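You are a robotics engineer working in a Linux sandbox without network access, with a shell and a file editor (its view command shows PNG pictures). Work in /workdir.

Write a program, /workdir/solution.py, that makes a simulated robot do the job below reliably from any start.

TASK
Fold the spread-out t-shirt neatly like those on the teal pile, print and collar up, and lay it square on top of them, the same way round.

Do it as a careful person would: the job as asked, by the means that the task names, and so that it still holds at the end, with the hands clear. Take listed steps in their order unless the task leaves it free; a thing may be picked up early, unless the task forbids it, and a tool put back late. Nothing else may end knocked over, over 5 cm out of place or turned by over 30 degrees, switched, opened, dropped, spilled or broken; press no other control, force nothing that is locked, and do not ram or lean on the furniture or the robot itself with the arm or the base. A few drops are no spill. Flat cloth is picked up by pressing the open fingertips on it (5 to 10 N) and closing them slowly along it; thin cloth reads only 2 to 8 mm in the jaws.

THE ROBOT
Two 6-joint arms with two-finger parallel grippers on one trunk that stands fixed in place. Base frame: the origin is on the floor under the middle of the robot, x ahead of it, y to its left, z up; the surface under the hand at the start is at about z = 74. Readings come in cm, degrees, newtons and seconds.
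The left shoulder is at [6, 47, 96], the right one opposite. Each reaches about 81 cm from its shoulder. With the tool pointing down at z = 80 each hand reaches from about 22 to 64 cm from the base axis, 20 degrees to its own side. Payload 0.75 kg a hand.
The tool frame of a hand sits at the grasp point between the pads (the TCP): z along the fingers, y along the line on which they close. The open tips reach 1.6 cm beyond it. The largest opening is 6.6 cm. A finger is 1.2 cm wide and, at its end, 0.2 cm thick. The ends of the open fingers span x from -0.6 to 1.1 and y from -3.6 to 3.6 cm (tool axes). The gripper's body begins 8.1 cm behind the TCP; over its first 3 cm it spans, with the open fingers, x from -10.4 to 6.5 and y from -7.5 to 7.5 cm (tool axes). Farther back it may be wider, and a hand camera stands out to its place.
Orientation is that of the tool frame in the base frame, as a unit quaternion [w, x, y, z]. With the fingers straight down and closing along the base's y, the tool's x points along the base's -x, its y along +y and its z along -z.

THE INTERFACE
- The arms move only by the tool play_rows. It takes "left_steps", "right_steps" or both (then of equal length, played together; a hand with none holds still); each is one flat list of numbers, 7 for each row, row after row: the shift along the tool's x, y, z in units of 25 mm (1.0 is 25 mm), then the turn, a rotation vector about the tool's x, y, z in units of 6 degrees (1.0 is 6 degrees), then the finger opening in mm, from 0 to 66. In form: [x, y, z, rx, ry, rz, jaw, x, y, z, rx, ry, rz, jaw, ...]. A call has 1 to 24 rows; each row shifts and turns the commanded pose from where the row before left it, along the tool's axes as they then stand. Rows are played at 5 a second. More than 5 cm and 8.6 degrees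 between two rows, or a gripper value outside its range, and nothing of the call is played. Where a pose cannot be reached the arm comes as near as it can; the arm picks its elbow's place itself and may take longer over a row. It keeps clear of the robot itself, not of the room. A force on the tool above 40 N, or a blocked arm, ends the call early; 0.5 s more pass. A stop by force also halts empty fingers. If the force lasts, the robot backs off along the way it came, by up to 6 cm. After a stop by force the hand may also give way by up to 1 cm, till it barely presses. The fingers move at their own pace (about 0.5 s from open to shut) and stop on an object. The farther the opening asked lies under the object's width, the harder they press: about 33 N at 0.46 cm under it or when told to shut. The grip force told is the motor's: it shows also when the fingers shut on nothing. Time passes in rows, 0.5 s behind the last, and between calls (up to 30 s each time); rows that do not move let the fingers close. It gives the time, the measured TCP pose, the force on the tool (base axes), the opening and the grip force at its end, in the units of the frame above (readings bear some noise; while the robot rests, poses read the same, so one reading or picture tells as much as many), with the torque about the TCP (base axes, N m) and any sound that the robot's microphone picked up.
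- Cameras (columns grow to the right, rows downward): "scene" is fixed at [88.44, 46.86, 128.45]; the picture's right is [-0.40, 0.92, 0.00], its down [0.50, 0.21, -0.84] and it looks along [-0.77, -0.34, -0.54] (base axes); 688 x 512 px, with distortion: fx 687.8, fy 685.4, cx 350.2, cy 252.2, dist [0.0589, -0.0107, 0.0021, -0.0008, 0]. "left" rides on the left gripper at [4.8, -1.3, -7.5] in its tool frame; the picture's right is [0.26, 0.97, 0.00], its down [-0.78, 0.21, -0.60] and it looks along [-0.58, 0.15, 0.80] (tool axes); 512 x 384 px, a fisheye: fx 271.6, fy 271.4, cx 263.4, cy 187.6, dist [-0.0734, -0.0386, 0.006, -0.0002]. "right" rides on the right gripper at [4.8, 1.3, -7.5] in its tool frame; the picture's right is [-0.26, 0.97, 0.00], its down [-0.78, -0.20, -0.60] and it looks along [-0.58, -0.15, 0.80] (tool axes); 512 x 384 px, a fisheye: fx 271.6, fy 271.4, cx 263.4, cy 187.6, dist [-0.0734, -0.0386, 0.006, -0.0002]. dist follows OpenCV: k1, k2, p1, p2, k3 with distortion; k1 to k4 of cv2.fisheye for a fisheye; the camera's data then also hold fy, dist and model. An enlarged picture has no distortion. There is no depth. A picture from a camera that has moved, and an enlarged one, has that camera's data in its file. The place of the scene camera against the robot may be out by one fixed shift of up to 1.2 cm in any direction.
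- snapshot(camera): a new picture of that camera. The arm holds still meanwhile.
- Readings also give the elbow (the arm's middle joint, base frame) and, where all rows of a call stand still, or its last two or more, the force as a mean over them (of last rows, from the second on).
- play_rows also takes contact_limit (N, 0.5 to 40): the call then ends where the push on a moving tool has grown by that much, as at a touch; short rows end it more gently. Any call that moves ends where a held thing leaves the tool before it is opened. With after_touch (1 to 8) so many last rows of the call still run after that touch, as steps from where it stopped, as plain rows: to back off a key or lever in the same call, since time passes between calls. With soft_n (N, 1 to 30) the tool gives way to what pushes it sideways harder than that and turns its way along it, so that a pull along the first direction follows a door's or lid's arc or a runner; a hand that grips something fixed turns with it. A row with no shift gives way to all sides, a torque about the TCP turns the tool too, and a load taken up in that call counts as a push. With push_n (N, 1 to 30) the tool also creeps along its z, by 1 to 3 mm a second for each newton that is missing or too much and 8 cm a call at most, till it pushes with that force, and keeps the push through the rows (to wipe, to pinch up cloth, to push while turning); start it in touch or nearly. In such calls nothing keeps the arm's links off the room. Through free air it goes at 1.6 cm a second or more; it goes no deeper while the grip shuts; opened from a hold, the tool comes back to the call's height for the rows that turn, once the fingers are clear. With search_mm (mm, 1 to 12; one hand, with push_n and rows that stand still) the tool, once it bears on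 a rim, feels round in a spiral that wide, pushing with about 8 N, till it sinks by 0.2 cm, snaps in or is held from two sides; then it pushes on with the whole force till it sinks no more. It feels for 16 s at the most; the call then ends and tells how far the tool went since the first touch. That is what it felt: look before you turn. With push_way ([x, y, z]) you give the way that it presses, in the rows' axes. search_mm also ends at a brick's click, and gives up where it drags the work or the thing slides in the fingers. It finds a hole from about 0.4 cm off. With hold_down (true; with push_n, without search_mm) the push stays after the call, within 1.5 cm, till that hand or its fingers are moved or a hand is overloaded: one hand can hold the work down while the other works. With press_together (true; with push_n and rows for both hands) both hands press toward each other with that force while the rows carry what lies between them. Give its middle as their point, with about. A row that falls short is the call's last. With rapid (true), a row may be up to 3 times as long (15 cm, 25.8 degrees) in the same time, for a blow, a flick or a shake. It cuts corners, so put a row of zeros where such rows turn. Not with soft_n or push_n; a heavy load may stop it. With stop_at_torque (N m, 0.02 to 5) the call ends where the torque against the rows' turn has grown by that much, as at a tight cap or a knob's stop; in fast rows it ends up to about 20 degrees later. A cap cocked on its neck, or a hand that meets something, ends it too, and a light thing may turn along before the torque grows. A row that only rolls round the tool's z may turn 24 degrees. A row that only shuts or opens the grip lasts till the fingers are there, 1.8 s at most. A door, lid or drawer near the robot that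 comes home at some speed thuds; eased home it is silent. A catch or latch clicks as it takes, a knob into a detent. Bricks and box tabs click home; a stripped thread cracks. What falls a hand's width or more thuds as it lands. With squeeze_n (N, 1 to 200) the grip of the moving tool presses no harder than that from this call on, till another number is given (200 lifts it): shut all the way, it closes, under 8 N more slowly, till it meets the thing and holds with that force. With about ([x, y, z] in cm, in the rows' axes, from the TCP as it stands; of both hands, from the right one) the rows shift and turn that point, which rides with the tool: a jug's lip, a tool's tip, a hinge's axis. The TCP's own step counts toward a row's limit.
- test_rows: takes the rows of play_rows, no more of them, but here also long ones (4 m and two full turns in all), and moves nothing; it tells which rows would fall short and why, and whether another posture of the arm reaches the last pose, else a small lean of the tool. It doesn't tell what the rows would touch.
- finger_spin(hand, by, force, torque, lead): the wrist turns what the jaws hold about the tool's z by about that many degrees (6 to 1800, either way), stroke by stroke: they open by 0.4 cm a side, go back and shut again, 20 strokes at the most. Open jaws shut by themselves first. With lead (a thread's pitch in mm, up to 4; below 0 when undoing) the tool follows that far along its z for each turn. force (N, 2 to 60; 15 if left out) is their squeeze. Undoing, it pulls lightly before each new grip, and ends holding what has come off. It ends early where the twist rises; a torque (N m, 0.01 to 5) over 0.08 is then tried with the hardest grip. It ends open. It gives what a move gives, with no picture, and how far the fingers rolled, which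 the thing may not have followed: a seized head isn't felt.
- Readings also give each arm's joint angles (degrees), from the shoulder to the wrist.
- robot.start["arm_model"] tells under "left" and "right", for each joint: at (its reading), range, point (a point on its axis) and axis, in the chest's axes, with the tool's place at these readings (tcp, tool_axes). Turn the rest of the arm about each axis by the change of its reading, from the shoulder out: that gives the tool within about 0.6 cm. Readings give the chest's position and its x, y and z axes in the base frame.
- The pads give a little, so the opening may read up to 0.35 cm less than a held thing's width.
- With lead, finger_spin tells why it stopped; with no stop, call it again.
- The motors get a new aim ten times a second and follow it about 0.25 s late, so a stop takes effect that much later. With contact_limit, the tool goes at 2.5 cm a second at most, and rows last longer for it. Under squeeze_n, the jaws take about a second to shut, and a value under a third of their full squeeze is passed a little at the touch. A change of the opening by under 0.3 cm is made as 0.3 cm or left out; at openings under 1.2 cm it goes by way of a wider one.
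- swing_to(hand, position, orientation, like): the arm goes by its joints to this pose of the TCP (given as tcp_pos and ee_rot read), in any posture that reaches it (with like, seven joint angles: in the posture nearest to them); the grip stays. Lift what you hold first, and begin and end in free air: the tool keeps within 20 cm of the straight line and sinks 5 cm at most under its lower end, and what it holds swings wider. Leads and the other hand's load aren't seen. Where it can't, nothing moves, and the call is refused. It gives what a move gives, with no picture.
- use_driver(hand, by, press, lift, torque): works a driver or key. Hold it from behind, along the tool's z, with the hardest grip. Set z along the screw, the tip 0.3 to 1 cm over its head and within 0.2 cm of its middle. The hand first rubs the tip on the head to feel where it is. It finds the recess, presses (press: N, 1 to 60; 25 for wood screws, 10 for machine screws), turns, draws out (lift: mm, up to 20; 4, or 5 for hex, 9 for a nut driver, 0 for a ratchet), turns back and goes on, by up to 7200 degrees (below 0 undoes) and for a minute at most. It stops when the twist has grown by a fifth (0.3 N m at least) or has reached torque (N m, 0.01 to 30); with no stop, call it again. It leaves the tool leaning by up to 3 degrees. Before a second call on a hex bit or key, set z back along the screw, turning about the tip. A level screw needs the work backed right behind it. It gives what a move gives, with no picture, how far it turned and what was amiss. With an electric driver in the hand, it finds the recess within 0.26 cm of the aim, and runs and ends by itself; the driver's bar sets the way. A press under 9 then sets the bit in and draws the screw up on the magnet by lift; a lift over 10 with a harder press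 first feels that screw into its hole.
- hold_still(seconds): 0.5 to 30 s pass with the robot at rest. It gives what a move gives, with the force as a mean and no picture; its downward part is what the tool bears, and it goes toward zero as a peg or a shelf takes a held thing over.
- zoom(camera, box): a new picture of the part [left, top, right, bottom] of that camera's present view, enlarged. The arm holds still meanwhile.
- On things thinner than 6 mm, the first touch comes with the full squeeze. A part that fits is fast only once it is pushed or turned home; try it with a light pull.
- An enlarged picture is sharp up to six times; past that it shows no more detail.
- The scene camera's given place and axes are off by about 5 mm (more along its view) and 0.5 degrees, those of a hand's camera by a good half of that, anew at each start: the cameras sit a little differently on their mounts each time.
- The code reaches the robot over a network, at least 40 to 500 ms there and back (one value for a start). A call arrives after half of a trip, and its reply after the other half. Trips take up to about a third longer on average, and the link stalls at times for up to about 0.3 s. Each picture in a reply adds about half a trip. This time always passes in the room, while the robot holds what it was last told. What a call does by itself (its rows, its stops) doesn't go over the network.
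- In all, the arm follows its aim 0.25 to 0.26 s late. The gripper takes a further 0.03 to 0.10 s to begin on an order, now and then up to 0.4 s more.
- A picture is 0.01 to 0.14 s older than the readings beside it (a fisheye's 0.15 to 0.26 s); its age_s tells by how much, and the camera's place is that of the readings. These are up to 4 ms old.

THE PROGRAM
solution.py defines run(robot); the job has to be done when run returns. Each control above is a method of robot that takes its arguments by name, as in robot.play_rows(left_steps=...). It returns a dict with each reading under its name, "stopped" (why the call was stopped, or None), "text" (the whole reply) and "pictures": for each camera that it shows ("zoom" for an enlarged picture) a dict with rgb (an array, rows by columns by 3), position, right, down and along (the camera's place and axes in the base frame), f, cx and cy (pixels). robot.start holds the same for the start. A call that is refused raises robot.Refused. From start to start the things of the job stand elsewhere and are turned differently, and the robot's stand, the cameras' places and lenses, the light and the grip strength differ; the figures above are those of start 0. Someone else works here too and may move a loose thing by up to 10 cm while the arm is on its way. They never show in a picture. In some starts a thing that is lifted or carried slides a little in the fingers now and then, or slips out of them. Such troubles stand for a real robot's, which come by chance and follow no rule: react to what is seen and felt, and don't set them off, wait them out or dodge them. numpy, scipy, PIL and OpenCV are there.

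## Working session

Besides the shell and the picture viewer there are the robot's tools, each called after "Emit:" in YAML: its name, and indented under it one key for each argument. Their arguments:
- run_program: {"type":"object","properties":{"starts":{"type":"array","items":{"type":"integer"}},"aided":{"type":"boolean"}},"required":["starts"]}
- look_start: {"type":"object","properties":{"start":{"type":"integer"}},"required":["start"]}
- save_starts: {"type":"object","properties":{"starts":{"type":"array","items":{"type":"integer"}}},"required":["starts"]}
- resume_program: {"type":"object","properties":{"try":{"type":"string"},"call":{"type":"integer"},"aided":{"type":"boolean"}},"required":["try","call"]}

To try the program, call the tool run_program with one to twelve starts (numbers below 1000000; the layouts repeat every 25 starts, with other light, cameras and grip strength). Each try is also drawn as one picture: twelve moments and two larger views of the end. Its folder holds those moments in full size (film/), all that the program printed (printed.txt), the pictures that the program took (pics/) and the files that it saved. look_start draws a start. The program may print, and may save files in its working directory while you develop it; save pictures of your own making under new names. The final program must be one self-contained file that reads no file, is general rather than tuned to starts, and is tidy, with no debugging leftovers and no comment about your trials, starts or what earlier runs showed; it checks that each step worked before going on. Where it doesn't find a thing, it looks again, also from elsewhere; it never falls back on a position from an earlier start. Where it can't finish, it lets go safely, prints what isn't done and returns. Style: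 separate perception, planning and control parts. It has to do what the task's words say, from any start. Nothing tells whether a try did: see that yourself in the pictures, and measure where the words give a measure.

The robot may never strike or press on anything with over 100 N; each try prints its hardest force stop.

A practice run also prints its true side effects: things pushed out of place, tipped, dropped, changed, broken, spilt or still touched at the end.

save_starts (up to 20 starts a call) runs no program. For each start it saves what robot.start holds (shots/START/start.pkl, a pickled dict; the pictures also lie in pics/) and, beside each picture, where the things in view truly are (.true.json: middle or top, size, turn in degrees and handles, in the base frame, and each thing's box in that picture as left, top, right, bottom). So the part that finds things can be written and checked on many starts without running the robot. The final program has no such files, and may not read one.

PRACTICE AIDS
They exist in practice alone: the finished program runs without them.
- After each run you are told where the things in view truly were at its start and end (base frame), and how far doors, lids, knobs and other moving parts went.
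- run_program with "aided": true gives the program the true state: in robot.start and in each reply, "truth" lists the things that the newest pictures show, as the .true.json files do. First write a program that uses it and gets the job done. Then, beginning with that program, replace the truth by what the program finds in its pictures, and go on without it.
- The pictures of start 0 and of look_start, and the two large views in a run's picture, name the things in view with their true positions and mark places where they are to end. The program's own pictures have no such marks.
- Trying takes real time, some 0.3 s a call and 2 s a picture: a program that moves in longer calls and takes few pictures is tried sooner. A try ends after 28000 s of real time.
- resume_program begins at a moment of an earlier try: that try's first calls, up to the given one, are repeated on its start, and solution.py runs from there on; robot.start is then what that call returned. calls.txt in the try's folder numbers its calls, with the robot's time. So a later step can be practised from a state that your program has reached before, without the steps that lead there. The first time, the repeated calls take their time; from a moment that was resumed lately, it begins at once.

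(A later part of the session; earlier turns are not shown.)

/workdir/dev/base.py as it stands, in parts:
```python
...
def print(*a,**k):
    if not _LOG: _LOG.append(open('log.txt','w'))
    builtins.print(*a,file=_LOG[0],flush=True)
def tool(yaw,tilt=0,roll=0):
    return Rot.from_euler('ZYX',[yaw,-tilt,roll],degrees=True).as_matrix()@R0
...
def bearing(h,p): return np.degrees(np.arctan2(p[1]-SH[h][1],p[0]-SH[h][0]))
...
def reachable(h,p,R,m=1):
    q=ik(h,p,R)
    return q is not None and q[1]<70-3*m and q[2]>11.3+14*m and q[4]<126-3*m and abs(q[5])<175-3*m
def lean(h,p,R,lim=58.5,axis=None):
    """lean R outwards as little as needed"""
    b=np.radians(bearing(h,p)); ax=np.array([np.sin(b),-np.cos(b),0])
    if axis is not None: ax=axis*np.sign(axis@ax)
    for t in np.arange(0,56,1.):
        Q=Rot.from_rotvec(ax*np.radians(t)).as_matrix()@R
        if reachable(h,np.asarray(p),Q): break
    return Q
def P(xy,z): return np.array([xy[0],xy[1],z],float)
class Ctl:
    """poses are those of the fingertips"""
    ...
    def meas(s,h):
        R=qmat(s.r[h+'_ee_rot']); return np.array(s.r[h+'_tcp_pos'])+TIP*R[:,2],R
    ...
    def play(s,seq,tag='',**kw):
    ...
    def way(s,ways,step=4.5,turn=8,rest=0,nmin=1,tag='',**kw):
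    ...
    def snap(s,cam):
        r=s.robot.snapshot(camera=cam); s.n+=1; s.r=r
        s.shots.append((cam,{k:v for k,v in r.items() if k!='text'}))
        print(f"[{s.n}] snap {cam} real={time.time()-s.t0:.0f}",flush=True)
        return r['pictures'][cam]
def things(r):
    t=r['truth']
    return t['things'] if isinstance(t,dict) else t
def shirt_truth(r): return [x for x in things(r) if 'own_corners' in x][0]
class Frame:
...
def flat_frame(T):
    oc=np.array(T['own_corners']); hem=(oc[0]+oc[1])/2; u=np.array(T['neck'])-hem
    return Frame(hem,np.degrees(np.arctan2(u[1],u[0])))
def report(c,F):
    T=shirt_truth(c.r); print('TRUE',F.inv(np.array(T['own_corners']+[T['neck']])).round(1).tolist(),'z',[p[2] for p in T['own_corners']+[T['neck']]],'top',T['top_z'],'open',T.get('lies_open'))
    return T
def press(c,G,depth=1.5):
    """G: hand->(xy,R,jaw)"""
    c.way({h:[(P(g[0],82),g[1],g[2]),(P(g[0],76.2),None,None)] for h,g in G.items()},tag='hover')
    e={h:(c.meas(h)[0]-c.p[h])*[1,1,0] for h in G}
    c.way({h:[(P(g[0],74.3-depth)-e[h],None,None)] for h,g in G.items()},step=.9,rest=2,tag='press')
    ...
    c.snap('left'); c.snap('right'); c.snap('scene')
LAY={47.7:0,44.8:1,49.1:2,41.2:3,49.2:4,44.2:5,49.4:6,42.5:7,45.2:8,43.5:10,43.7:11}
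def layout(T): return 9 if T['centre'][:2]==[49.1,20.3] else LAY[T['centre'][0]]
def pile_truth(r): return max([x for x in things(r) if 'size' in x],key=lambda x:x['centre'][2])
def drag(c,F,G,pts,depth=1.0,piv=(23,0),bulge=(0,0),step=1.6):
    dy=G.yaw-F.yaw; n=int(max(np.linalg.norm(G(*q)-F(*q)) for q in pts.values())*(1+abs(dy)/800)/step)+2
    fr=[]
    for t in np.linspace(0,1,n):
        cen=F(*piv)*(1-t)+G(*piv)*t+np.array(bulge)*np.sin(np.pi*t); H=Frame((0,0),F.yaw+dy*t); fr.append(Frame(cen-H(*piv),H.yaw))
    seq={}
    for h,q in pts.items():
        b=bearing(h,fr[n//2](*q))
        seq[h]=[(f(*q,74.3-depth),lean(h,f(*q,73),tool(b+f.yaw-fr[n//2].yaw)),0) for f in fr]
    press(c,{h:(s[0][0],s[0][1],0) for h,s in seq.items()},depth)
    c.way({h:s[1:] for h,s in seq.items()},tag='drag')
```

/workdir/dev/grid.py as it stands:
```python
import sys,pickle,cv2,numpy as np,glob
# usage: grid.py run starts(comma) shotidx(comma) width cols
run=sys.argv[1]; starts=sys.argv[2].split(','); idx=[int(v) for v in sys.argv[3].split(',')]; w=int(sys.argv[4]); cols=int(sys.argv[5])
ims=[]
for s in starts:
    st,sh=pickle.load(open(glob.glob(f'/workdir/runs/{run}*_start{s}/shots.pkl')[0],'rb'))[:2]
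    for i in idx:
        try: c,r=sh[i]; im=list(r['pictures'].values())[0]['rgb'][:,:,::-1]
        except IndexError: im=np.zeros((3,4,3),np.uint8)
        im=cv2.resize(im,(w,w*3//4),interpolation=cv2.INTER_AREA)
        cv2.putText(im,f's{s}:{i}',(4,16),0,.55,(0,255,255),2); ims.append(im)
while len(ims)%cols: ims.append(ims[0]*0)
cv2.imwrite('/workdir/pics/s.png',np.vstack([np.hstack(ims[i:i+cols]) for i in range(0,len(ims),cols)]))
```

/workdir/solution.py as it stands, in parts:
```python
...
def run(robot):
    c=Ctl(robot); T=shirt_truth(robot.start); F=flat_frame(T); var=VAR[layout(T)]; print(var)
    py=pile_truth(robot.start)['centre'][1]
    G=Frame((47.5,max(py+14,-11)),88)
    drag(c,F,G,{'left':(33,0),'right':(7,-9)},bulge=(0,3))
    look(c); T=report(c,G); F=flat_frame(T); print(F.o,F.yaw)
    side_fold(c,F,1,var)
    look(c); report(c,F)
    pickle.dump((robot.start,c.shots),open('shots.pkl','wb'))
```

View /workdir/pics/s.png

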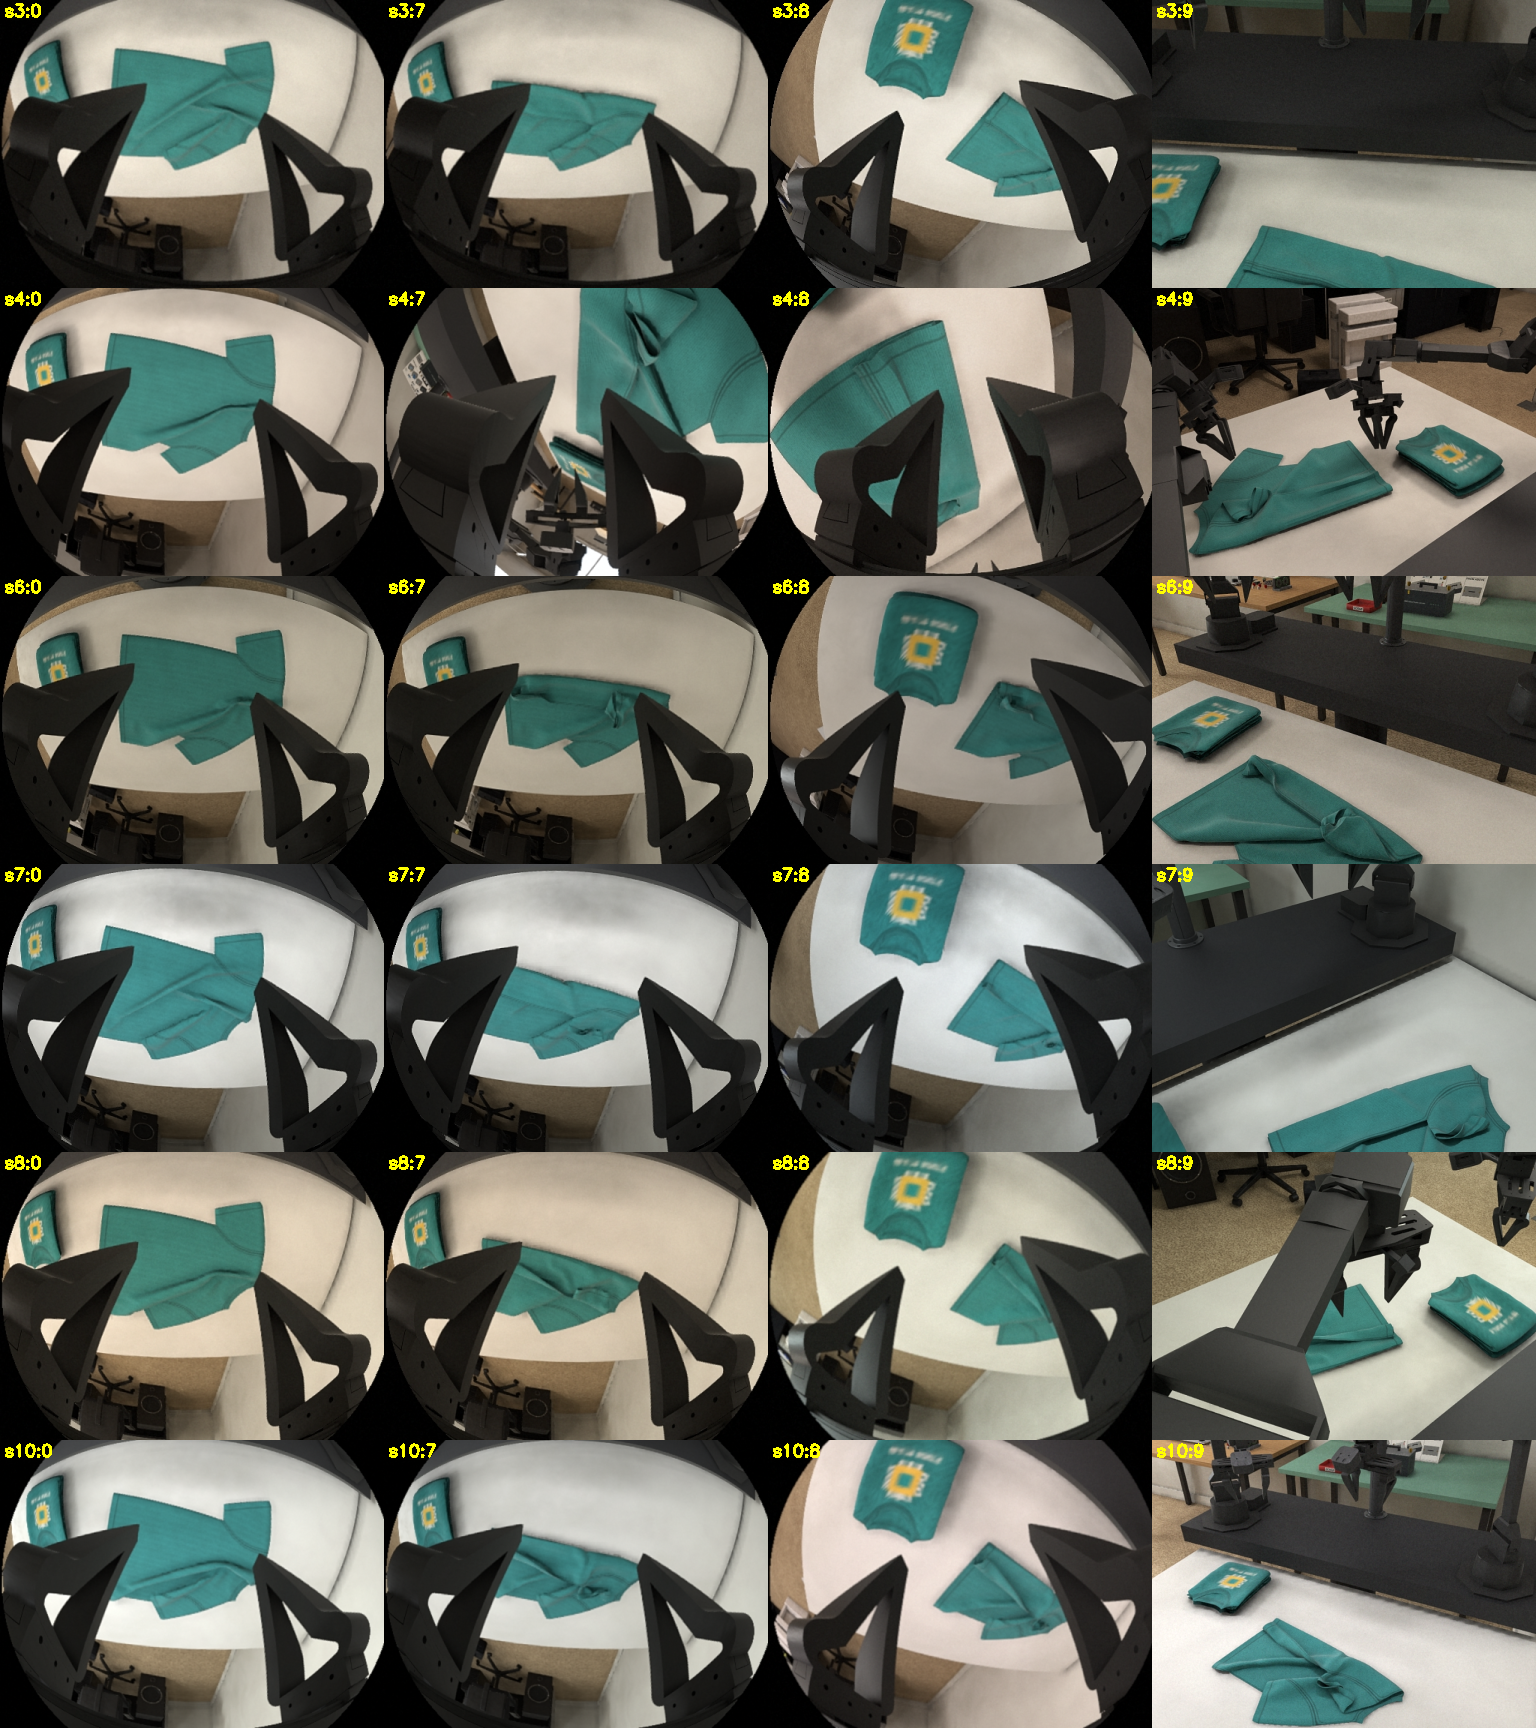

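```bash
cd /workdir/dev && cat > fe.py <<'E'
import numpy as np, cv2, scipy.sparse as sp, scipy.sparse.linalg as sl
half=[(0,16.65),(26.5,16.65),(24.6,20.6),(34,26),(41.1,13.8),(44.2,6.6),(45.1,5.4),(43.8,3),(43.5,0)]
OUT=np.array(half+[(u,-v) for u,v in half[-2::-1]],np.float32)
h=1.5
cells=[(i,j) for i in range(31) for j in range(-18,18) if cv2.pointPolygonTest(OUT,((i+.5)*h,(j+.5)*h),False)>=0]
nid={}
el=np.array([[nid.setdefault(k,len(nid)) for k in ((i,j),(i+1,j),(i+1,j+1),(i,j+1))] for i,j in cells])
X=np.array(list(nid))*h; C=(np.array(cells)+.5)*h; N=len(X)
nu=.3; D=np.array([[1,nu,0],[nu,1,0],[0,0,(1-nu)/2]])
def Bm(a,b):
    dx=np.array([-(1-b),1-b,1+b,-(1+b)])/(2*h); dy=np.array([-(1-a),-(1+a),1+a,1-a])/(2*h)
    B=np.zeros((3,8)); B[0,0::2]=dx; B[1,1::2]=dy; B[2,0::2]=dy; B[2,1::2]=dx; return B
g=3**-.5; Ke=sum(Bm(a,b).T@D@Bm(a,b) for a in(-g,g) for b in(-g,g))*h*h/4
dof=np.stack([2*el,2*el+1],-1).reshape(-1,8)
K=sp.coo_matrix((np.tile(Ke.ravel(),len(el)),(np.repeat(dof,8,1).ravel(),np.tile(dof,8).ravel()))).tocsc()+1e-9*sp.eye(2*N)
lu=sl.splu(K.tocsc()); A=np.bincount(el.ravel())*h*h/4
W=np.exp(-((C[:,None]-C[None])**2).sum(-1)/(2*2.0**2)); W/=W.sum(1,keepdims=True)
def spread(p):
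    w=np.exp(-((X-p)**2).sum(1)/2/1.2**2); w/=w.sum(); return w,w@X
def stress(f): return W@(lu.solve(f.ravel())[dof]@(D@Bm(0,0)).T)
def comp(s): return -((s[:,0]+s[:,1])/2-np.hypot((s[:,0]-s[:,1])/2,s[:,2]))
def fric(v,w,piv=(23,0)):
    V=np.array(v)+w*np.stack([-(X[:,1]-piv[1]),X[:,0]-piv[0]],1)
    return -V/np.sqrt((V**2).sum(1,keepdims=True)+1e-4*(w*w*1e4+np.dot(v,v)))*A[:,None]
cr=lambda a,b:a[...,0]*b[...,1]-a[...,1]*b[...,0]
def two(f,p1,p2,Ts=(0,)):
    w1,p1=spread(p1); w2,p2=spread(p2); e=(p2-p1); L=np.linalg.norm(e); e/=L; n=np.array([-e[1],e[0]])
    F=-f.sum(0); M=-cr(X-p1,f).sum(); n2=M/L; n1=F@n-n2; a=F@e/2
    s0=stress(f+w1[:,None]*(n1*n+a*e)+w2[:,None]*(n2*n+a*e)); s1=stress((w2-w1)[:,None]*e)
    return [comp(s0+T*s1) for T in Ts]
if __name__=='__main__':
    Ts=(-200,0,200,400,800)
    def show(tag,f,p1,p2):
        print(tag,[(round(c.max(),1),tuple(C[c.argmax()].round().astype(int).tolist())) for c in two(f,p1,p2,Ts)])
    print('area',A.sum())
    show('transl',fric((0,-1),0),(28,-2),(7,-12))
    show('rot',fric((0,0),1),(33,0),(7,-9))
    for p1,p2 in (((38,10),(2,-14)),((32,20),(2,-14)),((42,5),(2,-14)),((42,0),(2,0)),((36,-16),(2,-14)),((40,-10),(2,-8)),((36,18),(2,-5))):
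        show(f'rot {p1}{p2}',fric((0,0),1),p1,p2)
    # best press points per centre of rotation
    cand=[p for p in [(2,v) for v in(-14,-7,0,7,14)]+[(12,-14),(22,-14),(12,14),(22,14),(28,-20),(28,20),(33,-22),(33,22),(38,-14),(38,14),(42,-6),(42,6)]]
    for piv in ((23,0),(23,-15),(23,15),(40,0),(5,0),(35,-20),(0,-16),(0,16),(35,20),(23,-35),(23,35),(60,0),(-15,0)):
        f=fric((0,0),1,piv); res=[]
        for i,a in enumerate(cand):
            for b in cand[:i]:
                if np.hypot(a[0]-b[0],a[1]-b[1])>18:
                    cs=[c.max() for c in two(f,a,b,(0,150,300,600))]; res.append((round(min(cs),1),int(np.argmin(cs)),a,b))
        print(piv,sorted(res)[:4])
E
python3 fe.py | sed 's/np.float64//g'
```

```text
area 1584.0
transl [((44.4), (28, -5)), ((43.5), (29, -5)), ((43.8), (29, -5)), ((44.6), (29, -5)), ((47.8), (31, -5))]
rot [((47.0), (11, -10)), ((38.3), (31, 2)), ((38.1), (32, 4)), ((39.2), (32, 4)), ((43.2), (34, 4))]
rot (38, 10)(2, -14) [((86.7), (7, -16)), ((67.7), (8, -16)), ((50.4), (10, -16)), ((35.5), (11, -16)), ((17.2), (23, -16))]
rot (32, 20)(2, -14) [((87.2), (7, -16)), ((74.9), (7, -16)), ((63.9), (8, -16)), ((54.7), (10, -16)), ((42.6), (14, -16))]
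rot (42, 5)(2, -14) [((80.1), (7, -16)), ((58.1), (8, -16)), ((37.8), (10, -16)), ((34.0), (43, 10)), ((30.5), (41, 13))]
rot (42, 0)(2, 0) [((49.4), (43, 2)), ((40.6), (43, 4)), ((33.7), (43, 4)), ((28.1), (1, -5)), ((23.5), (44, 5))]
rot (36, -16)(2, -14) [((60.5), (10, -16)), ((59.0), (37, -13)), ((61.9), (38, -13)), ((66.7), (38, -13)), ((76.9), (38, -13))]
rot (40, -10)(2, -8) [((55.1), (40, -7)), ((50.0), (41, -7)), ((47.5), (41, -5)), ((46.4), (41, -5)), ((49.8), (43, -2))]
rot (36, 18)(2, -5) [((50.9), (5, -7)), ((42.7), (4, -7)), ((36.2), (4, -8)), ((31.8), (4, -8)), ((30.9), (20, -16))]
(23, 0) [((18.8), 3, (38, 14), (12, -14)), ((23.9), 3, (33, 22), (12, -14)), ((25.7), 3, (38, 14), (2, -7)), ((27.2), 3, (38, 14), (2, -14))]
(23, -15) [((10.5), 3, (28, 20), (2, -7)), ((10.9), 3, (33, 22), (2, -7)), ((15.8), 3, (38, 14), (2, -7)), ((16.5), 2, (28, 20), (2, 0))]
(23, 15) [((17.5), 3, (38, -14), (28, 20)), ((18.4), 3, (42, -6), (12, 14)), ((19.3), 3, (42, 6), (12, -14)), ((19.9), 1, (38, 14), (38, -14))]
(40, 0) [((8.3), 3, (38, -14), (2, -7)), ((9.1), 3, (38, -14), (2, -14)), ((15.6), 2, (33, -22), (2, -7)), ((17.8), 1, (38, -14), (12, -14))]
(5, 0) [((10.9), 3, (38, 14), (2, 7)), ((11.8), 2, (38, 14), (2, 14)), ((12.1), 3, (33, 22), (2, 0)), ((13.5), 3, (38, 14), (2, 0))]
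(35, -20) [((7.7), 1, (2, 7), (2, -14)), ((7.8), 3, (2, 14), (2, -14)), ((8.1), 3, (12, -14), (2, 7)), ((8.1), 3, (12, 14), (2, -14))]
(0, -16) [((5.7), 2, (28, 20), (2, 7)), ((6.3), 3, (33, 22), (2, 7)), ((6.5), 1, (28, 20), (2, 14)), ((6.7), 2, (33, 22), (2, 14))]
(0, 16) [((4.3), 3, (42, -6), (33, 22)), ((5.8), 3, (38, -14), (33, 22)), ((6.2), 1, (42, 6), (33, 22)), ((8.5), 3, (42, 6), (28, 20))]
(35, 20) [((10.3), 3, (42, -6), (12, -14)), ((10.8), 3, (38, -14), (12, -14)), ((11.1), 3, (38, -14), (2, 7)), ((11.3), 3, (38, -14), (2, 0))]
(23, -35) [((6.8), 2, (2, 14), (2, -7)), ((7.0), 3, (2, 14), (2, -14)), ((7.9), 2, (2, 7), (2, -14)), ((8.2), 3, (12, 14), (2, -7))]
(23, 35) [((8.3), 3, (38, -14), (33, 22)), ((8.9), 3, (38, 14), (38, -14)), ((12.3), 3, (42, -6), (28, 20)), ((12.4), 1, (42, 6), (38, -14))]
(60, 0) [((3.8), 2, (33, -22), (2, -14)), ((6.1), 3, (33, -22), (2, -7)), ((6.4), 1, (33, -22), (12, -14)), ((8.7), 3, (38, -14), (2, -14))]
(-15, 0) [((5.8), 2, (33, 22), (2, 14)), ((5.9), 1, (33, 22), (12, 14)), ((7.2), 3, (33, 22), (2, 7)), ((9.3), 3, (38, 14), (2, 14))]
```

```bash
cd /workdir/dev && python3 - <<'E'
s=open('base.py').read()
i=s.index('def press(')
s=s[:i]+'''LAY={47.7:0,44.8:1,49.1:2,41.2:3,49.2:4,44.2:5,49.4:6,42.5:7,45.2:8,43.5:10,43.7:11}
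def layout(T): return 9 if T['centre'][:2]==[49.1,20.3] else LAY[T['centre'][0]]
def pile_truth(r): return max([x for x in things(r) if 'size' in x],key=lambda x:x['centre'][2])
KEY=np.array([(0,-16.65),(0,16.65),(34.6,25.2),(34.6,-25.2),(43.45,0)])
def fit_frame(T,idx,key=KEY):
    w=np.array(T['own_corners']+[T['neck']])[idx,:2]; m=key[idx]
    a=w-w.mean(0); b=m-m.mean(0)
    yaw=np.degrees(np.arctan2((b[:,0]*a[:,1]-b[:,1]*a[:,0]).sum(),(a*b).sum()))
    return Frame(w.mean(0)-Frame((0,0),yaw)(*m.mean(0)),yaw)
def hover(c,G,z=74.3):
    """G: hand->(xy,R,jaw)"""
    c.way({h:[(P(g[0],z+7),g[1],g[2]),(P(g[0],z+1.2),None,None)] for h,g in G.items()},tag='hover')
def settle(c,G,n=4):
    """rows that take out the tracking error while the push finds the surface"""
    return {h:[(c.p[h]+(P(g[0],0)-c.meas(h)[0])*[1,1,0],c.R[h],c.j[h])]*n for h,g in G.items()}
def pinch(c,G,push=6,n=7,shift=None,z=74.3):
    hover(c,G,z); seq=settle(c,G,5)
    for h in G:
        p,R,j=seq[h][-1]; d=np.zeros(3) if shift is None else shift[h]
        seq[h]+=[(p+d*t+[0,0,.05*t],R,j*(1-t)) for t in np.linspace(0,1,n+1)[1:]]; seq[h].append(seq[h][-1])
    c.play(seq,'pinch',push_n=push)
def view(h,xy,yaw,z=109):
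    for zz in np.arange(z,95,-2):
        R=tool(yaw); d=(zz+9-74)*.53-4.8
        p=P(np.array(xy)-d*np.array([np.cos(np.radians(yaw)),np.sin(np.radians(yaw))]),zz)
        if reachable(h,p,R): break
    return p,R,66
def look(c,xy,yaw,ryaw=35):
    up=lambda h:(c.p[h]+[0,0,5],lean(h,c.p[h]+[0,0,5],c.R[h]),None)
    c.way({'left':[up('left'),view('left',xy,yaw)],'right':[up('right'),(P((29,-14),103),tool(ryaw,0),66)]},tag='look',rest=0)
    c.snap('left'); c.snap('right'); c.snap('scene')
def drag(c,F,G,pts,push=3,piv=(23,0),bulge=(0,0),step=1.7,stretch=0,z=74.3):
    dy=G.yaw-F.yaw; n=int(max(np.linalg.norm(G(*q)-F(*q)) for q in pts.values())*(1+abs(dy)/800)/step)+2
    fr=[]
    for t in np.linspace(0,1,n):
        cen=F(*piv)*(1-t)+G(*piv)*t+np.array(bulge)*np.sin(np.pi*t); H=Frame((0,0),F.yaw+dy*t); fr.append(Frame(cen-H(*piv),H.yaw))
    seq={}; mid=np.mean(list(pts.values()),0)
    for h,q in pts.items():
        b=bearing(h,fr[n//2](*q)); e=np.array(q)-mid; e=e/max(np.linalg.norm(e),1e-6)*stretch/2
        seq[h]=[(f(*(q+e*min(1,i/3)),z+1.2),lean(h,f(*q,z-1),tool(b+f.yaw-fr[n//2].yaw)),0) for i,f in enumerate(fr)]
    G0={h:(s[0][0],s[0][1],0) for h,s in seq.items()}
    hover(c,G0,z); st=settle(c,G0,5)
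    c.play({h:(st[h]+s[1:])[:24] for h,s in seq.items()},'drag',push_n=push)
    if n+4>24: c.play({h:[(P(p,c.p[h][2]),R,j) for p,R,j in (st[h]+s[1:])[24:]] for h,s in seq.items()},'drag',push_n=push)
def near_yaw(h,p,yaw,period=180):
    b=bearing(h,p); return b+(yaw-b+period/2)%period-period/2
def side_fold(c,F,sg,var,vf=9.0):
    op,ins,k,keep,push=var
    g={'right':(2.0,sg*(16.65-ins)),'left':(29.8+.5*ins,sg*(23.5-.87*ins))}
    Rg={}
    for h,q in g.items():
        R=tool(near_yaw(h,F(*q),F.yaw)); Rg[h]=lean(h,F(q[0],q[1],73),R,axis=R[:,1])
    sh=-sg*keep*op/20
    pinch(c,{h:(F(*q),Rg[h],op) for h,q in g.items()},push,shift={h:P(F.v*sh,0) for h in g})
    c.snap('left'); c.snap('right'); report(c,F)
    seq={h:[] for h in g}
    for h,q in g.items():
        a0=q[1]+sh; a1=2*sg*vf-q[1]+sh; d=(a0-a1)/2
        for a in np.linspace(0,np.pi,14)[1:]:
            p=F(q[0],(a0+a1)/2+d*np.cos(a),75+abs(d)*k*np.sin(a)+.4*a/np.pi)
            seq[h].append((p,lean(h,p,Rg[h]),0))
    c.way(seq,tag='fold')
    c.way({h:[(None,None,25)] for h in g},tag='open')
'''
open('base.py','w').write(s)
E
cat > e6.py <<'E'
DR={0:((41,6),(12,-14),0),1:((41,6),(12,-14),1.5),2:((38,-13),(6,-13),0),3:((38,-13),(6,-13),1.5),4:((38,13),(12,-14),1),5:((41,-6),(8,-14),1),
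    6:((41,6),(6,-14),1),7:((41,0),(14,-14),1),8:((36,-16),(8,-14),1),9:((41,-6),(12,-14),1),10:((41,6),(12,-14),3),11:((39,-10),(4,-10),1)}
FV={0:(40,1.0,.8,0,6),1:(40,1.0,.8,1,6),2:(30,.7,.8,0,6),3:(40,.5,.8,0,6),4:(40,.0,.8,0,6),5:(50,.5,.8,0,6),
    6:(40,.5,.8,1,6),7:(40,.5,.6,.5,4),8:(40,1.5,.8,0,6),9:(30,.3,.8,0,4),10:(40,.5,1.0,.5,6),11:(50,0,.8,.5,6)}
def run(robot):
    c=Ctl(robot); T=shirt_truth(robot.start); F=flat_frame(T); k=layout(T); print(DR[k],FV[k])
    G=Frame((38.5,0),50)
    drag(c,F,G,{'left':DR[k][0],'right':DR[k][1]},stretch=DR[k][2])
    look(c,(53,17),0); T=report(c,G); F=fit_frame(T,[0,1,2]); report(c,F); print(F.o,F.yaw)
    side_fold(c,F,1,FV[k])
    look(c,(53,17),0); report(c,F)
    pickle.dump((robot.start,c.shots),open('shots.pkl','wb'))
E
cat base.py e6.py > ../solution.py
```

```text
(no output)
```

Emit:
run_program:
  starts: [0,1,2,3,4,5,6,7,8,9,10,11]
  aided: true

```text
start 0: the program ran to its end; ended at 32 s after 16 calls; force stops 0; side effects: none; picture: runs/008_start0/film.png
truly, at the start (base frame, cm): spread teal t-shirt middle [47.7, 17.6, 74.2], its own corners (two of the hem, then the upper outer ends) [[27.3, -2.3, 74.2], [22.4, 30.6, 74.2], [55.3, 44.2, 74.3], [62.8, -5.7, 74.3]], the middle of its top edge [67.8, 20.6, 74.2], 100% lying open; folded teal t-shirt middle [38.1, -22.5, 77.1], turned -89.0 degrees; folded teal t-shirt middle [38.0, -23.3, 75.0], turned -91.0 degrees
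truly, at the end (base frame, cm): spread teal t-shirt middle [54.2, 15.6, 74.5], its own corners (two of the hem, then the upper outer ends) [[48.5, -9.6, 74.2], [36.6, 0.5, 75.5], [63.1, 21.9, 77.3], [76.9, 10.7, 74.2]], the middle of its top edge [64.1, 33.7, 74.2], 72% lying open; folded teal t-shirt middle [38.1, -22.5, 77.1], turned -89.0 degrees; folded teal t-shirt middle [38.0, -23.3, 75.0], turned -91.0 degrees

start 1: the program ran to its end; ended at 31 s after 16 calls; force stops 0; side effects: none; picture: runs/008_start1/film.png
truly, at the start (base frame, cm): spread teal t-shirt middle [44.8, 14.3, 74.2], its own corners (two of the hem, then the upper outer ends) [[22.1, -2.9, 74.2], [21.2, 30.4, 74.2], [55.6, 39.8, 74.3], [57.0, -10.6, 74.3]], the middle of its top edge [65.1, 14.8, 74.2], 100% lying open; folded teal t-shirt middle [33.1, -27.5, 77.1], turned -89.0 degrees; folded teal t-shirt middle [33.0, -28.3, 75.0], turned -91.0 degrees
truly, at the end (base frame, cm): spread teal t-shirt middle [54.9, 15.0, 74.5], its own corners (two of the hem, then the upper outer ends) [[47.1, -10.1, 74.2], [31.1, 15.4, 74.3], [63.3, 20.8, 76.5], [77.7, 8.2, 74.2]], the middle of its top edge [66.1, 32.3, 74.2], 76% lying open; folded teal t-shirt middle [33.1, -27.5, 77.1], turned -89.0 degrees; folded teal t-shirt middle [33.0, -28.3, 75.0], turned -91.0 degrees

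start 2: the program ran to its end; ended at 35 s after 16 calls; force stops 0; side effects: none; picture: runs/008_start2/film.png
truly, at the start (base frame, cm): spread teal t-shirt middle [49.1, 15.5, 74.2], its own corners (two of the hem, then the upper outer ends) [[29.5, -5.2, 74.2], [23.2, 27.5, 74.2], [55.7, 42.4, 74.3], [65.1, -7.1, 74.3]], the middle of its top edge [69.0, 19.3, 74.2], 100% lying open; folded teal t-shirt middle [33.1, -27.5, 77.1], turned -89.0 degrees; folded teal t-shirt middle [33.0, -28.3, 75.0], turned -91.0 degrees
truly, at the end (base frame, cm): spread teal t-shirt middle [53.7, 10.6, 74.7], its own corners (two of the hem, then the upper outer ends) [[44.5, -9.8, 74.2], [36.1, 3.2, 76.3], [69.1, 15.5, 76.4], [67.6, -4.9, 74.1]], the middle of its top edge [67.7, 21.2, 74.2], 60% lying open; folded teal t-shirt middle [33.1, -27.5, 77.1], turned -89.0 degrees; folded teal t-shirt middle [33.0, -28.3, 75.0], turned -91.0 degrees

start 3: the program ran to its end; ended at 20 s after 16 calls; force stops 0; side effects: none; picture: runs/008_start3/film.png
truly, at the start (base frame, cm): spread teal t-shirt middle [41.2, 14.2, 74.2], its own corners (two of the hem, then the upper outer ends) [[17.9, -2.3, 74.2], [18.2, 31.0, 74.2], [52.9, 39.3, 74.3], [52.5, -11.1, 74.3]], the middle of its top edge [61.5, 14.1, 74.2], 100% lying open; folded teal t-shirt middle [33.1, -27.5, 77.1], turned -89.0 degrees; folded teal t-shirt middle [33.0, -28.3, 75.0], turned -91.0 degrees
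truly, at the end (base frame, cm): spread teal t-shirt middle [47.4, 14.2, 74.2], its own corners (two of the hem, then the upper outer ends) [[33.0, -9.5, 74.2], [20.0, 21.0, 74.2], [49.7, 41.7, 74.2], [66.5, -5.0, 74.2]], the middle of its top edge [65.8, 20.8, 74.2], 100% lying open; folded teal t-shirt middle [33.1, -27.5, 77.1], turned -89.0 degrees; folded teal t-shirt middle [33.0, -28.3, 75.0], turned -91.0 degrees

start 4: the program ran to its end; ended at 23 s after 16 calls; force stops 0; side effects: none; picture: runs/008_start4/film.png
truly, at the start (base frame, cm): spread teal t-shirt middle [49.2, 20.3, 74.2], its own corners (two of the hem, then the upper outer ends) [[29.4, -0.2, 74.2], [23.5, 32.6, 74.2], [56.0, 47.2, 74.3], [65.0, -2.5, 74.3]], the middle of its top edge [69.2, 23.9, 74.2], 100% lying open; folded teal t-shirt middle [38.1, -22.5, 77.1], turned -89.0 degrees; folded teal t-shirt middle [38.0, -23.3, 75.0], turned -91.0 degrees
truly, at the end (base frame, cm): spread teal t-shirt middle [54.1, 17.2, 74.5], its own corners (two of the hem, then the upper outer ends) [[48.9, -8.8, 74.2], [30.1, 16.1, 74.5], [59.6, 21.9, 76.3], [77.3, 11.5, 74.1]], the middle of its top edge [64.7, 34.6, 74.2], 77% lying open; folded teal t-shirt middle [38.1, -22.5, 77.1], turned -89.0 degrees; folded teal t-shirt middle [38.0, -23.3, 75.0], turned -91.0 degrees

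start 5: the program ran to its end; ended at 22 s after 16 calls; force stops 0; side effects: none; picture: runs/008_start5/film.png
truly, at the start (base frame, cm): spread teal t-shirt middle [44.2, 15.2, 74.2], its own corners (two of the hem, then the upper outer ends) [[20.1, 0.0, 74.2], [22.1, 33.2, 74.2], [57.2, 39.6, 74.3], [54.1, -10.7, 74.3]], the middle of its top edge [64.5, 13.9, 74.2], 100% lying open; folded teal t-shirt middle [33.1, -27.5, 77.1], turned -89.0 degrees; folded teal t-shirt middle [33.0, -28.3, 75.0], turned -91.0 degrees
truly, at the end (base frame, cm): spread teal t-shirt middle [49.0, 15.7, 74.2], its own corners (two of the hem, then the upper outer ends) [[31.8, -7.0, 74.2], [22.2, 24.8, 74.2], [53.3, 42.6, 74.2], [67.7, -3.7, 74.2]], the middle of its top edge [68.0, 21.0, 74.2], 100% lying open; folded teal t-shirt middle [33.1, -27.5, 77.1], turned -89.0 degrees; folded teal t-shirt middle [33.0, -28.3, 75.0], turned -91.0 degrees

start 6: the program ran to its end; ended at 28 s after 16 calls; force stops 0; side effects: none; picture: runs/008_start6/film.png
truly, at the start (base frame, cm): spread teal t-shirt middle [49.4, 21.9, 74.2], its own corners (two of the hem, then the upper outer ends) [[24.5, 8.1, 74.2], [28.4, 41.2, 74.2], [63.8, 45.7, 74.3], [57.8, -4.5, 74.3]], the middle of its top edge [69.5, 19.6, 74.2], 100% lying open; folded teal t-shirt middle [38.1, -22.5, 77.1], turned -89.0 degrees; folded teal t-shirt middle [38.0, -23.3, 75.0], turned -91.0 degrees
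truly, at the end (base frame, cm): spread teal t-shirt middle [55.6, 15.1, 74.5], its own corners (two of the hem, then the upper outer ends) [[49.3, -9.7, 74.2], [38.9, -0.4, 75.7], [64.8, 19.9, 77.1], [77.8, 9.8, 74.2]], the middle of its top edge [65.7, 33.1, 74.2], 70% lying open; folded teal t-shirt middle [38.1, -22.5, 77.1], turned -89.0 degrees; folded teal t-shirt middle [38.0, -23.3, 75.0], turned -91.0 degrees

start 7: the program ran to its end; ended at 24 s after 16 calls; force stops 0; side effects: none; picture: runs/008_start7/film.png
truly, at the start (base frame, cm): spread teal t-shirt middle [42.5, 13.4, 74.2], its own corners (two of the hem, then the upper outer ends) [[19.0, -2.7, 74.2], [19.8, 30.6, 74.2], [54.6, 38.3, 74.3], [53.4, -12.1, 74.3]], the middle of its top edge [62.8, 12.9, 74.2], 100% lying open; folded teal t-shirt middle [33.1, -27.5, 77.1], turned -89.0 degrees; folded teal t-shirt middle [33.0, -28.3, 75.0], turned -91.0 degrees
truly, at the end (base frame, cm): spread teal t-shirt middle [53.3, 9.2, 74.8], its own corners (two of the hem, then the upper outer ends) [[48.1, -11.2, 74.2], [36.4, -1.2, 76.2], [64.8, 16.8, 75.8], [65.2, -6.7, 74.1]], the middle of its top edge [66.0, 19.4, 74.2], 57% lying open; folded teal t-shirt middle [33.1, -27.5, 77.1], turned -89.0 degrees; folded teal t-shirt middle [33.0, -28.3, 75.0], turned -91.0 degrees

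start 8: the program ran to its end; ended at 43 s after 16 calls; force stops 0; side effects: none; picture: runs/008_start8/film.png
truly, at the start (base frame, cm): spread teal t-shirt middle [45.2, 12.0, 74.2], its own corners (two of the hem, then the upper outer ends) [[21.8, -4.3, 74.2], [22.3, 29.0, 74.2], [57.0, 37.1, 74.3], [56.3, -13.4, 74.3]], the middle of its top edge [65.5, 11.7, 74.2], 100% lying open; folded teal t-shirt middle [33.1, -27.5, 77.1], turned -89.0 degrees; folded teal t-shirt middle [33.0, -28.3, 75.0], turned -91.0 degrees
truly, at the end (base frame, cm): spread teal t-shirt middle [56.1, 15.4, 74.5], its own corners (two of the hem, then the upper outer ends) [[48.6, -9.3, 74.2], [36.5, 2.7, 76.1], [64.3, 21.5, 77.6], [78.3, 8.9, 74.1]], the middle of its top edge [67.4, 32.7, 74.2], 73% lying open; folded teal t-shirt middle [33.1, -27.5, 77.1], turned -89.0 degrees; folded teal t-shirt middle [33.0, -28.3, 75.0], turned -91.0 degrees

start 9: the program ran to its end; ended at 24 s after 16 calls; force stops 0; side effects: none; picture: runs/008_start9/film.png
truly, at the start (base frame, cm): spread teal t-shirt middle [49.1, 20.3, 74.2], its own corners (two of the hem, then the upper outer ends) [[28.2, 0.9, 74.2], [24.1, 33.9, 74.2], [57.4, 46.7, 74.3], [63.6, -3.3, 74.3]], the middle of its top edge [69.2, 22.8, 74.2], 100% lying open; folded teal t-shirt middle [38.1, -22.5, 77.1], turned -89.0 degrees; folded teal t-shirt middle [38.0, -23.3, 75.0], turned -91.0 degrees
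truly, at the end (base frame, cm): spread teal t-shirt middle [54.0, 19.9, 74.3], its own corners (two of the hem, then the upper outer ends) [[44.5, -6.9, 74.2], [25.9, 20.8, 74.2], [51.3, 46.5, 74.2], [77.5, 8.4, 74.2]], the middle of its top edge [69.5, 30.4, 74.2], 100% lying open; folded teal t-shirt middle [38.1, -22.5, 77.1], turned -89.0 degrees; folded teal t-shirt middle [38.0, -23.3, 75.0], turned -91.0 degrees

start 10: the program ran to its end; ended at 26 s after 16 calls; force stops 0; side effects: none; picture: runs/008_start10/film.png
truly, at the start (base frame, cm): spread teal t-shirt middle [43.5, 16.8, 74.2], its own corners (two of the hem, then the upper outer ends) [[18.9, 2.4, 74.2], [22.0, 35.6, 74.2], [57.3, 40.9, 74.3], [52.6, -9.4, 74.3]], the middle of its top edge [63.7, 14.9, 74.2], 100% lying open; folded teal t-shirt middle [33.1, -27.5, 77.1], turned -89.0 degrees; folded teal t-shirt middle [33.0, -28.3, 75.0], turned -91.0 degrees
truly, at the end (base frame, cm): spread teal t-shirt middle [45.7, 17.6, 74.2], its own corners (two of the hem, then the upper outer ends) [[22.9, 0.4, 74.2], [22.5, 33.7, 74.2], [56.8, 42.7, 74.2], [57.8, -7.0, 74.2]], the middle of its top edge [65.7, 18.5, 74.2], 100% lying open; folded teal t-shirt middle [33.1, -27.5, 77.1], turned -89.0 degrees; folded teal t-shirt middle [33.0, -28.3, 75.0], turned -91.0 degrees

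start 11: the program ran to its end; ended at 21 s after 16 calls; force stops 0; side effects: none; picture: runs/008_start11/film.png
truly, at the start (base frame, cm): spread teal t-shirt middle [43.7, 13.2, 74.2], its own corners (two of the hem, then the upper outer ends) [[21.4, -4.6, 74.2], [19.7, 28.7, 74.2], [53.9, 39.0, 74.3], [56.4, -11.4, 74.3]], the middle of its top edge [64.0, 14.3, 74.2], 100% lying open; folded teal t-shirt middle [33.1, -27.5, 77.1], turned -89.0 degrees; folded teal t-shirt middle [33.0, -28.3, 75.0], turned -91.0 degrees
truly, at the end (base frame, cm): spread teal t-shirt middle [45.4, 13.2, 74.2], its own corners (two of the hem, then the upper outer ends) [[26.5, -7.3, 74.2], [19.9, 25.3, 74.2], [52.8, 39.8, 74.2], [59.8, -9.7, 74.1]], the middle of its top edge [65.0, 16.2, 74.2], 100% lying open; folded teal t-shirt middle [33.1, -27.5, 77.1], turned -89.0 degrees; folded teal t-shirt middle [33.0, -28.3, 75.0], turned -91.0 degrees
```

```bash
cd /workdir/runs; for s in 0 1 2 3 4 5 6 7 8 9 10 11; do echo == $s; grep -E '^\(|TRUE|>>' 008_start$s/log.txt | grep -v 'so far' | sed 2d | sed 's/z \[.*\] top/top/; s/, /,/g' | cut -c1-150; done; grep -A2 -E 'drag|pinch' 008_start0/log.txt | cut -c1-150; cd ../dev; python3 grid.py 008 0,1,2,3,4,5,6,7,8,9,10,11 0,5 384 4
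```

```text
== 0
((41,6),(12,-14),0) (40,1.0,0.8,0,6)
TRUE [[0.1,-16.6],[-0.2,16.7],[34.7,25.1],[33.9,-24.9],[42.7,0.3]] top 74.8 open 1.0
TRUE [[-0.8,-14.4],[1.1,16.4],[33.0,25.4],[33.6,-24.1],[42.6,1.0]] top 75.6 open 1.0
TRUE [[-0.4,-15.1],[-1.2,0.5],[32.5,-4.3],[33.8,-22.0],[41.8,3.0]] top 77.3 open 0.72
== 1
((41,6),(12,-14),1.5) (40,1.0,0.8,1,6)
TRUE [[0.1,-16.6],[-0.2,16.7],[34.7,25.1],[34.4,-24.6],[43.0,0.6]] top 74.8 open 1.0
TRUE [[-0.2,-16.3],[-0.1,14.9],[32.5,24.0],[34.4,-24.6],[43.0,0.6]] top 75.9 open 1.0
TRUE [[-0.6,-15.7],[6.2,13.6],[32.7,-5.4],[34.0,-24.5],[42.9,0.8]] top 77.1 open 0.76
== 2
((38,-13),(6,-13),0) (30,0.7,0.8,0,6)
TRUE [[1.5,-15.9],[-2.0,17.2],[35.1,23.9],[16.7,-22.7],[34.6,-2.9]] top 77.4 open 0.89
TRUE [[-3.1,-11.7],[1.2,19.1],[34.3,24.3],[17.7,-22.6],[34.7,-2.0]] top 77.2 open 0.89
TRUE [[-2.0,-13.3],[-1.7,2.2],[32.5,-6.2],[19.8,-22.2],[34.6,-0.7]] top 77.6 open 0.6
== 3
((38,-13),(6,-13),1.5) (40,0.5,0.8,0,6)
TRUE [[-10.8,-1.9],[4.2,27.7],[39.1,18.2],[14.2,-24.7],[33.5,-7.5]] top 74.8 open 1.0
TRUE [[0.3,-16.4],[-0.5,16.7],[34.8,24.9],[33.1,-24.7],[42.0,-0.4]] top 74.8 open 1.0
    >> right hand out of reach,approached as far as the arm can: row 10 (row 10: the arm would meet the robot's body; short by 2.5 cm and 3.0 degrees)
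    >> right hand out of reach,approached as far as the arm can: row 1 (row 1: joint 2 at its end (1 is at the shoulder); short by 2.4 cm and 0.0 degr
TRUE [[0.3,-16.4],[-0.5,16.7],[34.8,24.9],[33.1,-24.7],[42.0,-0.4]] top 74.8 open 1.0
    >> right hand out of reach,approached as far as the arm can: row 1 (row 1: the arm would meet the robot's body; short by 0.9 cm and 7.0 degrees)
TRUE [[0.3,-16.4],[-0.5,16.7],[34.8,24.9],[33.1,-24.7],[42.0,-0.4]] top 74.8 open 1.0
== 4
((38,13),(12,-14),1) (40,0.0,0.8,0,6)
TRUE [[-0.0,-16.6],[0.2,16.6],[34.4,25.2],[34.2,-25.1],[43.1,0.0]] top 74.9 open 1.0
TRUE [[-0.6,-14.7],[1.3,17.3],[33.7,26.0],[34.0,-24.1],[42.9,1.0]] top 75.2 open 1.0
TRUE [[-0.2,-15.1],[5.4,15.6],[29.7,-2.2],[34.0,-22.2],[42.5,2.7]] top 77.9 open 0.77
== 5
((41,-6),(8,-14),1) (50,0.5,0.8,0,6)
TRUE [[-9.7,0.6],[8.5,28.4],[42.1,16.0],[15.9,-24.7],[35.0,-9.1]] top 75.7 open 1.0
TRUE [[0.1,-16.5],[-0.2,16.7],[34.6,25.1],[35.5,-23.4],[42.7,0.2]] top 75.7 open 1.0
    >> right hand out of reach,approached as far as the arm can: row 9 (row 9: joint 2 at its end (1 is at the shoulder); short by 4.0 cm and 5.0 degr
    >> right hand out of reach,approached as far as the arm can: row 1 (row 1: joint 2 at its end (1 is at the shoulder); short by 5.0 cm and 0.0 degr
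TRUE [[0.1,-16.5],[-0.2,16.7],[34.6,25.1],[35.5,-23.4],[42.7,0.2]] top 75.7 open 1.0
    >> right hand out of reach,approached as far as the arm can: row 3 (row 3: the arm would meet the robot's body; short by 1.0 cm and 5.0 degrees)
TRUE [[0.1,-16.5],[-0.2,16.7],[34.6,25.1],[35.5,-23.4],[42.7,0.2]] top 75.7 open 1.0
== 6
((41,6),(6,-14),1) (40,0.5,0.8,1,6)
TRUE [[0.2,-16.5],[-0.2,16.6],[34.7,25.1],[33.6,-25.0],[42.6,0.1]] top 74.9 open 1.0
TRUE [[-0.7,-15.1],[0.9,16.1],[33.0,24.4],[33.3,-25.0],[42.7,0.1]] top 75.7 open 1.0
TRUE [[-0.3,-16.3],[-0.6,-2.4],[31.9,-7.3],[33.5,-23.7],[42.2,1.1]] top 77.8 open 0.7
== 7
((41,0),(14,-14),1) (40,0.5,0.6,0.5,4)
TRUE [[2.5,-15.3],[-2.5,17.7],[34.5,22.8],[14.9,-21.4],[33.3,-2.9]] top 78.2 open 0.83
TRUE [[-0.2,-13.1],[-0.8,17.7],[34.2,23.8],[14.9,-21.5],[33.5,-2.6]] top 77.8 open 0.84
TRUE [[0.3,-14.9],[-2.6,0.2],[30.8,-3.4],[16.5,-22.1],[33.4,-2.1]] top 77.6 open 0.57
== 8
((36,-16),(8,-14),1) (40,1.5,0.8,0,6)
TRUE [[0.3,-16.5],[-0.4,16.8],[34.7,24.9],[35.1,-23.5],[42.6,0.6]] top 74.8 open 1.0
TRUE [[-0.9,-13.9],[1.0,15.7],[32.5,24.9],[33.8,-23.5],[42.8,1.3]] top 76.0 open 1.0
TRUE [[-0.1,-14.9],[-0.9,2.1],[32.3,-2.9],[34.1,-21.7],[42.2,3.2]] top 77.6 open 0.73
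== 9
((41,-6),(12,-14),1) (30,0.3,0.8,0,4)
TRUE [[0.4,-16.5],[-0.5,16.8],[34.7,24.9],[36.4,-21.3],[41.5,1.5]] top 76.4 open 1.0
    >> right hand out of reach,approached as far as the arm can: row 11 (row 11: the arm would meet the robot's body; short by 2.6 cm and 0.0 degrees)
    >> right hand out of reach,approached as far as the arm can: row 1 (row 1: joint 2 at its end (1 is at the shoulder); short by 0.5 cm and 0.0 degr
TRUE [[0.4,-16.5],[-0.5,16.8],[34.7,24.9],[36.4,-21.3],[41.5,1.5]] top 76.4 open 1.0
    >> right hand out of reach,approached as far as the arm can: row 2 (row 2: the arm would meet the robot's body; short by 0.3 cm and 3.0 degrees)
    >> the right wrist leant on something,up to 6 N
    >> the right wrist leant on something,up to 4 N
TRUE [[0.4,-16.5],[-0.5,16.8],[34.7,24.9],[36.4,-21.3],[41.5,1.5]] top 76.4 open 1.0
== 10
((41,6),(12,-14),3) (40,0.5,1.0,0.5,6)
TRUE [[-9.7,12.2],[15.5,33.9],[44.5,13.4],[7.0,-19.3],[31.7,-8.9]] top 74.9 open 1.0
TRUE [[0.0,-16.6],[0.1,16.7],[34.5,25.2],[34.8,-24.5],[43.1,0.8]] top 74.9 open 1.0
    >> right hand out of reach,approached as far as the arm can: row 8 (row 8: joint 2 at its end (1 is at the shoulder); short by 4.6 cm and 5.0 degr
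    >> right hand out of reach,approached as far as the arm can: row 1 (row 1: the arm is stretched; short by 4.9 cm and 0.0 degrees)
TRUE [[0.0,-16.6],[0.1,16.7],[34.5,25.2],[34.8,-24.5],[43.1,0.8]] top 74.9 open 1.0
    >> right hand out of reach,approached as far as the arm can: row 3 (row 3: joint 2 at its end (1 is at the shoulder); short by 1.8 cm and 5.0 degr
TRUE [[0.0,-16.6],[0.1,16.7],[34.5,25.2],[34.8,-24.5],[43.1,0.8]] top 74.9 open 1.0
== 11
((39,-10),(4,-10),1) (50,0,0.8,0.5,6)
TRUE [[-13.3,4.5],[7.4,30.5],[39.7,14.6],[6.3,-22.6],[29.4,-9.9]] top 75.0 open 1.0
TRUE [[0.2,-16.5],[-0.3,16.7],[34.7,25.0],[32.5,-25.0],[42.4,-0.4]] top 75.0 open 1.0
    >> right hand out of reach,approached as far as the arm can: row 9 (row 9: joint 2 at its end (1 is at the shoulder); short by 2.3 cm and 3.0 degr
    >> right hand out of reach,approached as far as the arm can: row 1 (row 1: joint 2 at its end (1 is at the shoulder); short by 5.0 cm and 0.0 degr
TRUE [[0.2,-16.5],[-0.3,16.7],[34.7,25.0],[32.5,-25.0],[42.4,-0.4]] top 75.0 open 1.0
    >> right hand out of reach,approached as far as the arm can: row 4 (row 4: the arm would meet the robot's body; short by 0.4 cm and 2.0 degrees)
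TRUE [[0.2,-16.5],[-0.3,16.7],[34.7,25.0],[32.5,-25.0],[42.4,-0.4]] top 75.0 open 1.0
[2 t=6.8 real=53] drag 
    l p=[60.9 34.5 74.2] dp=[ 0.7 -0.7 -1.3] dR=[-0.1 -0.3 -0.8] F=[7.5, -2.5, 5.0] op=0.0 g=25.4 q=[12, 57, 0, 55, 0, 67, 17]
    r p=[56.5  0.8 74.6] dp=[-0.4  0.6 -0.9] dR=[ 0.7  0.2 -0.1] F=[2.0, 3.1, 3.6] op=0.0 g=24.5 q=[43, 65, 0, 44, 0, 37, -25]
--
[8 t=18.4 real=160] pinch 
    r p=[28.5 14.1 74.6] dp=[ 1.   0.2 -1. ] dR=[ 0.5 -0.7  0.1] F=[-0.2, -2.4, 7.3] op=0.32 g=33.5 q=[72, 68, 0, 33, -8, 63, 27]
    l p=[41.9 38.7 74.2] dp=[ 0.1  0.5 -1.4] dR=[-0.  -0.5  0.9] F=[-1.8, 0.5, 8.5] op=0.28 g=33.0 q=[13, 27, 0, 116, 0, 35, 61]
```

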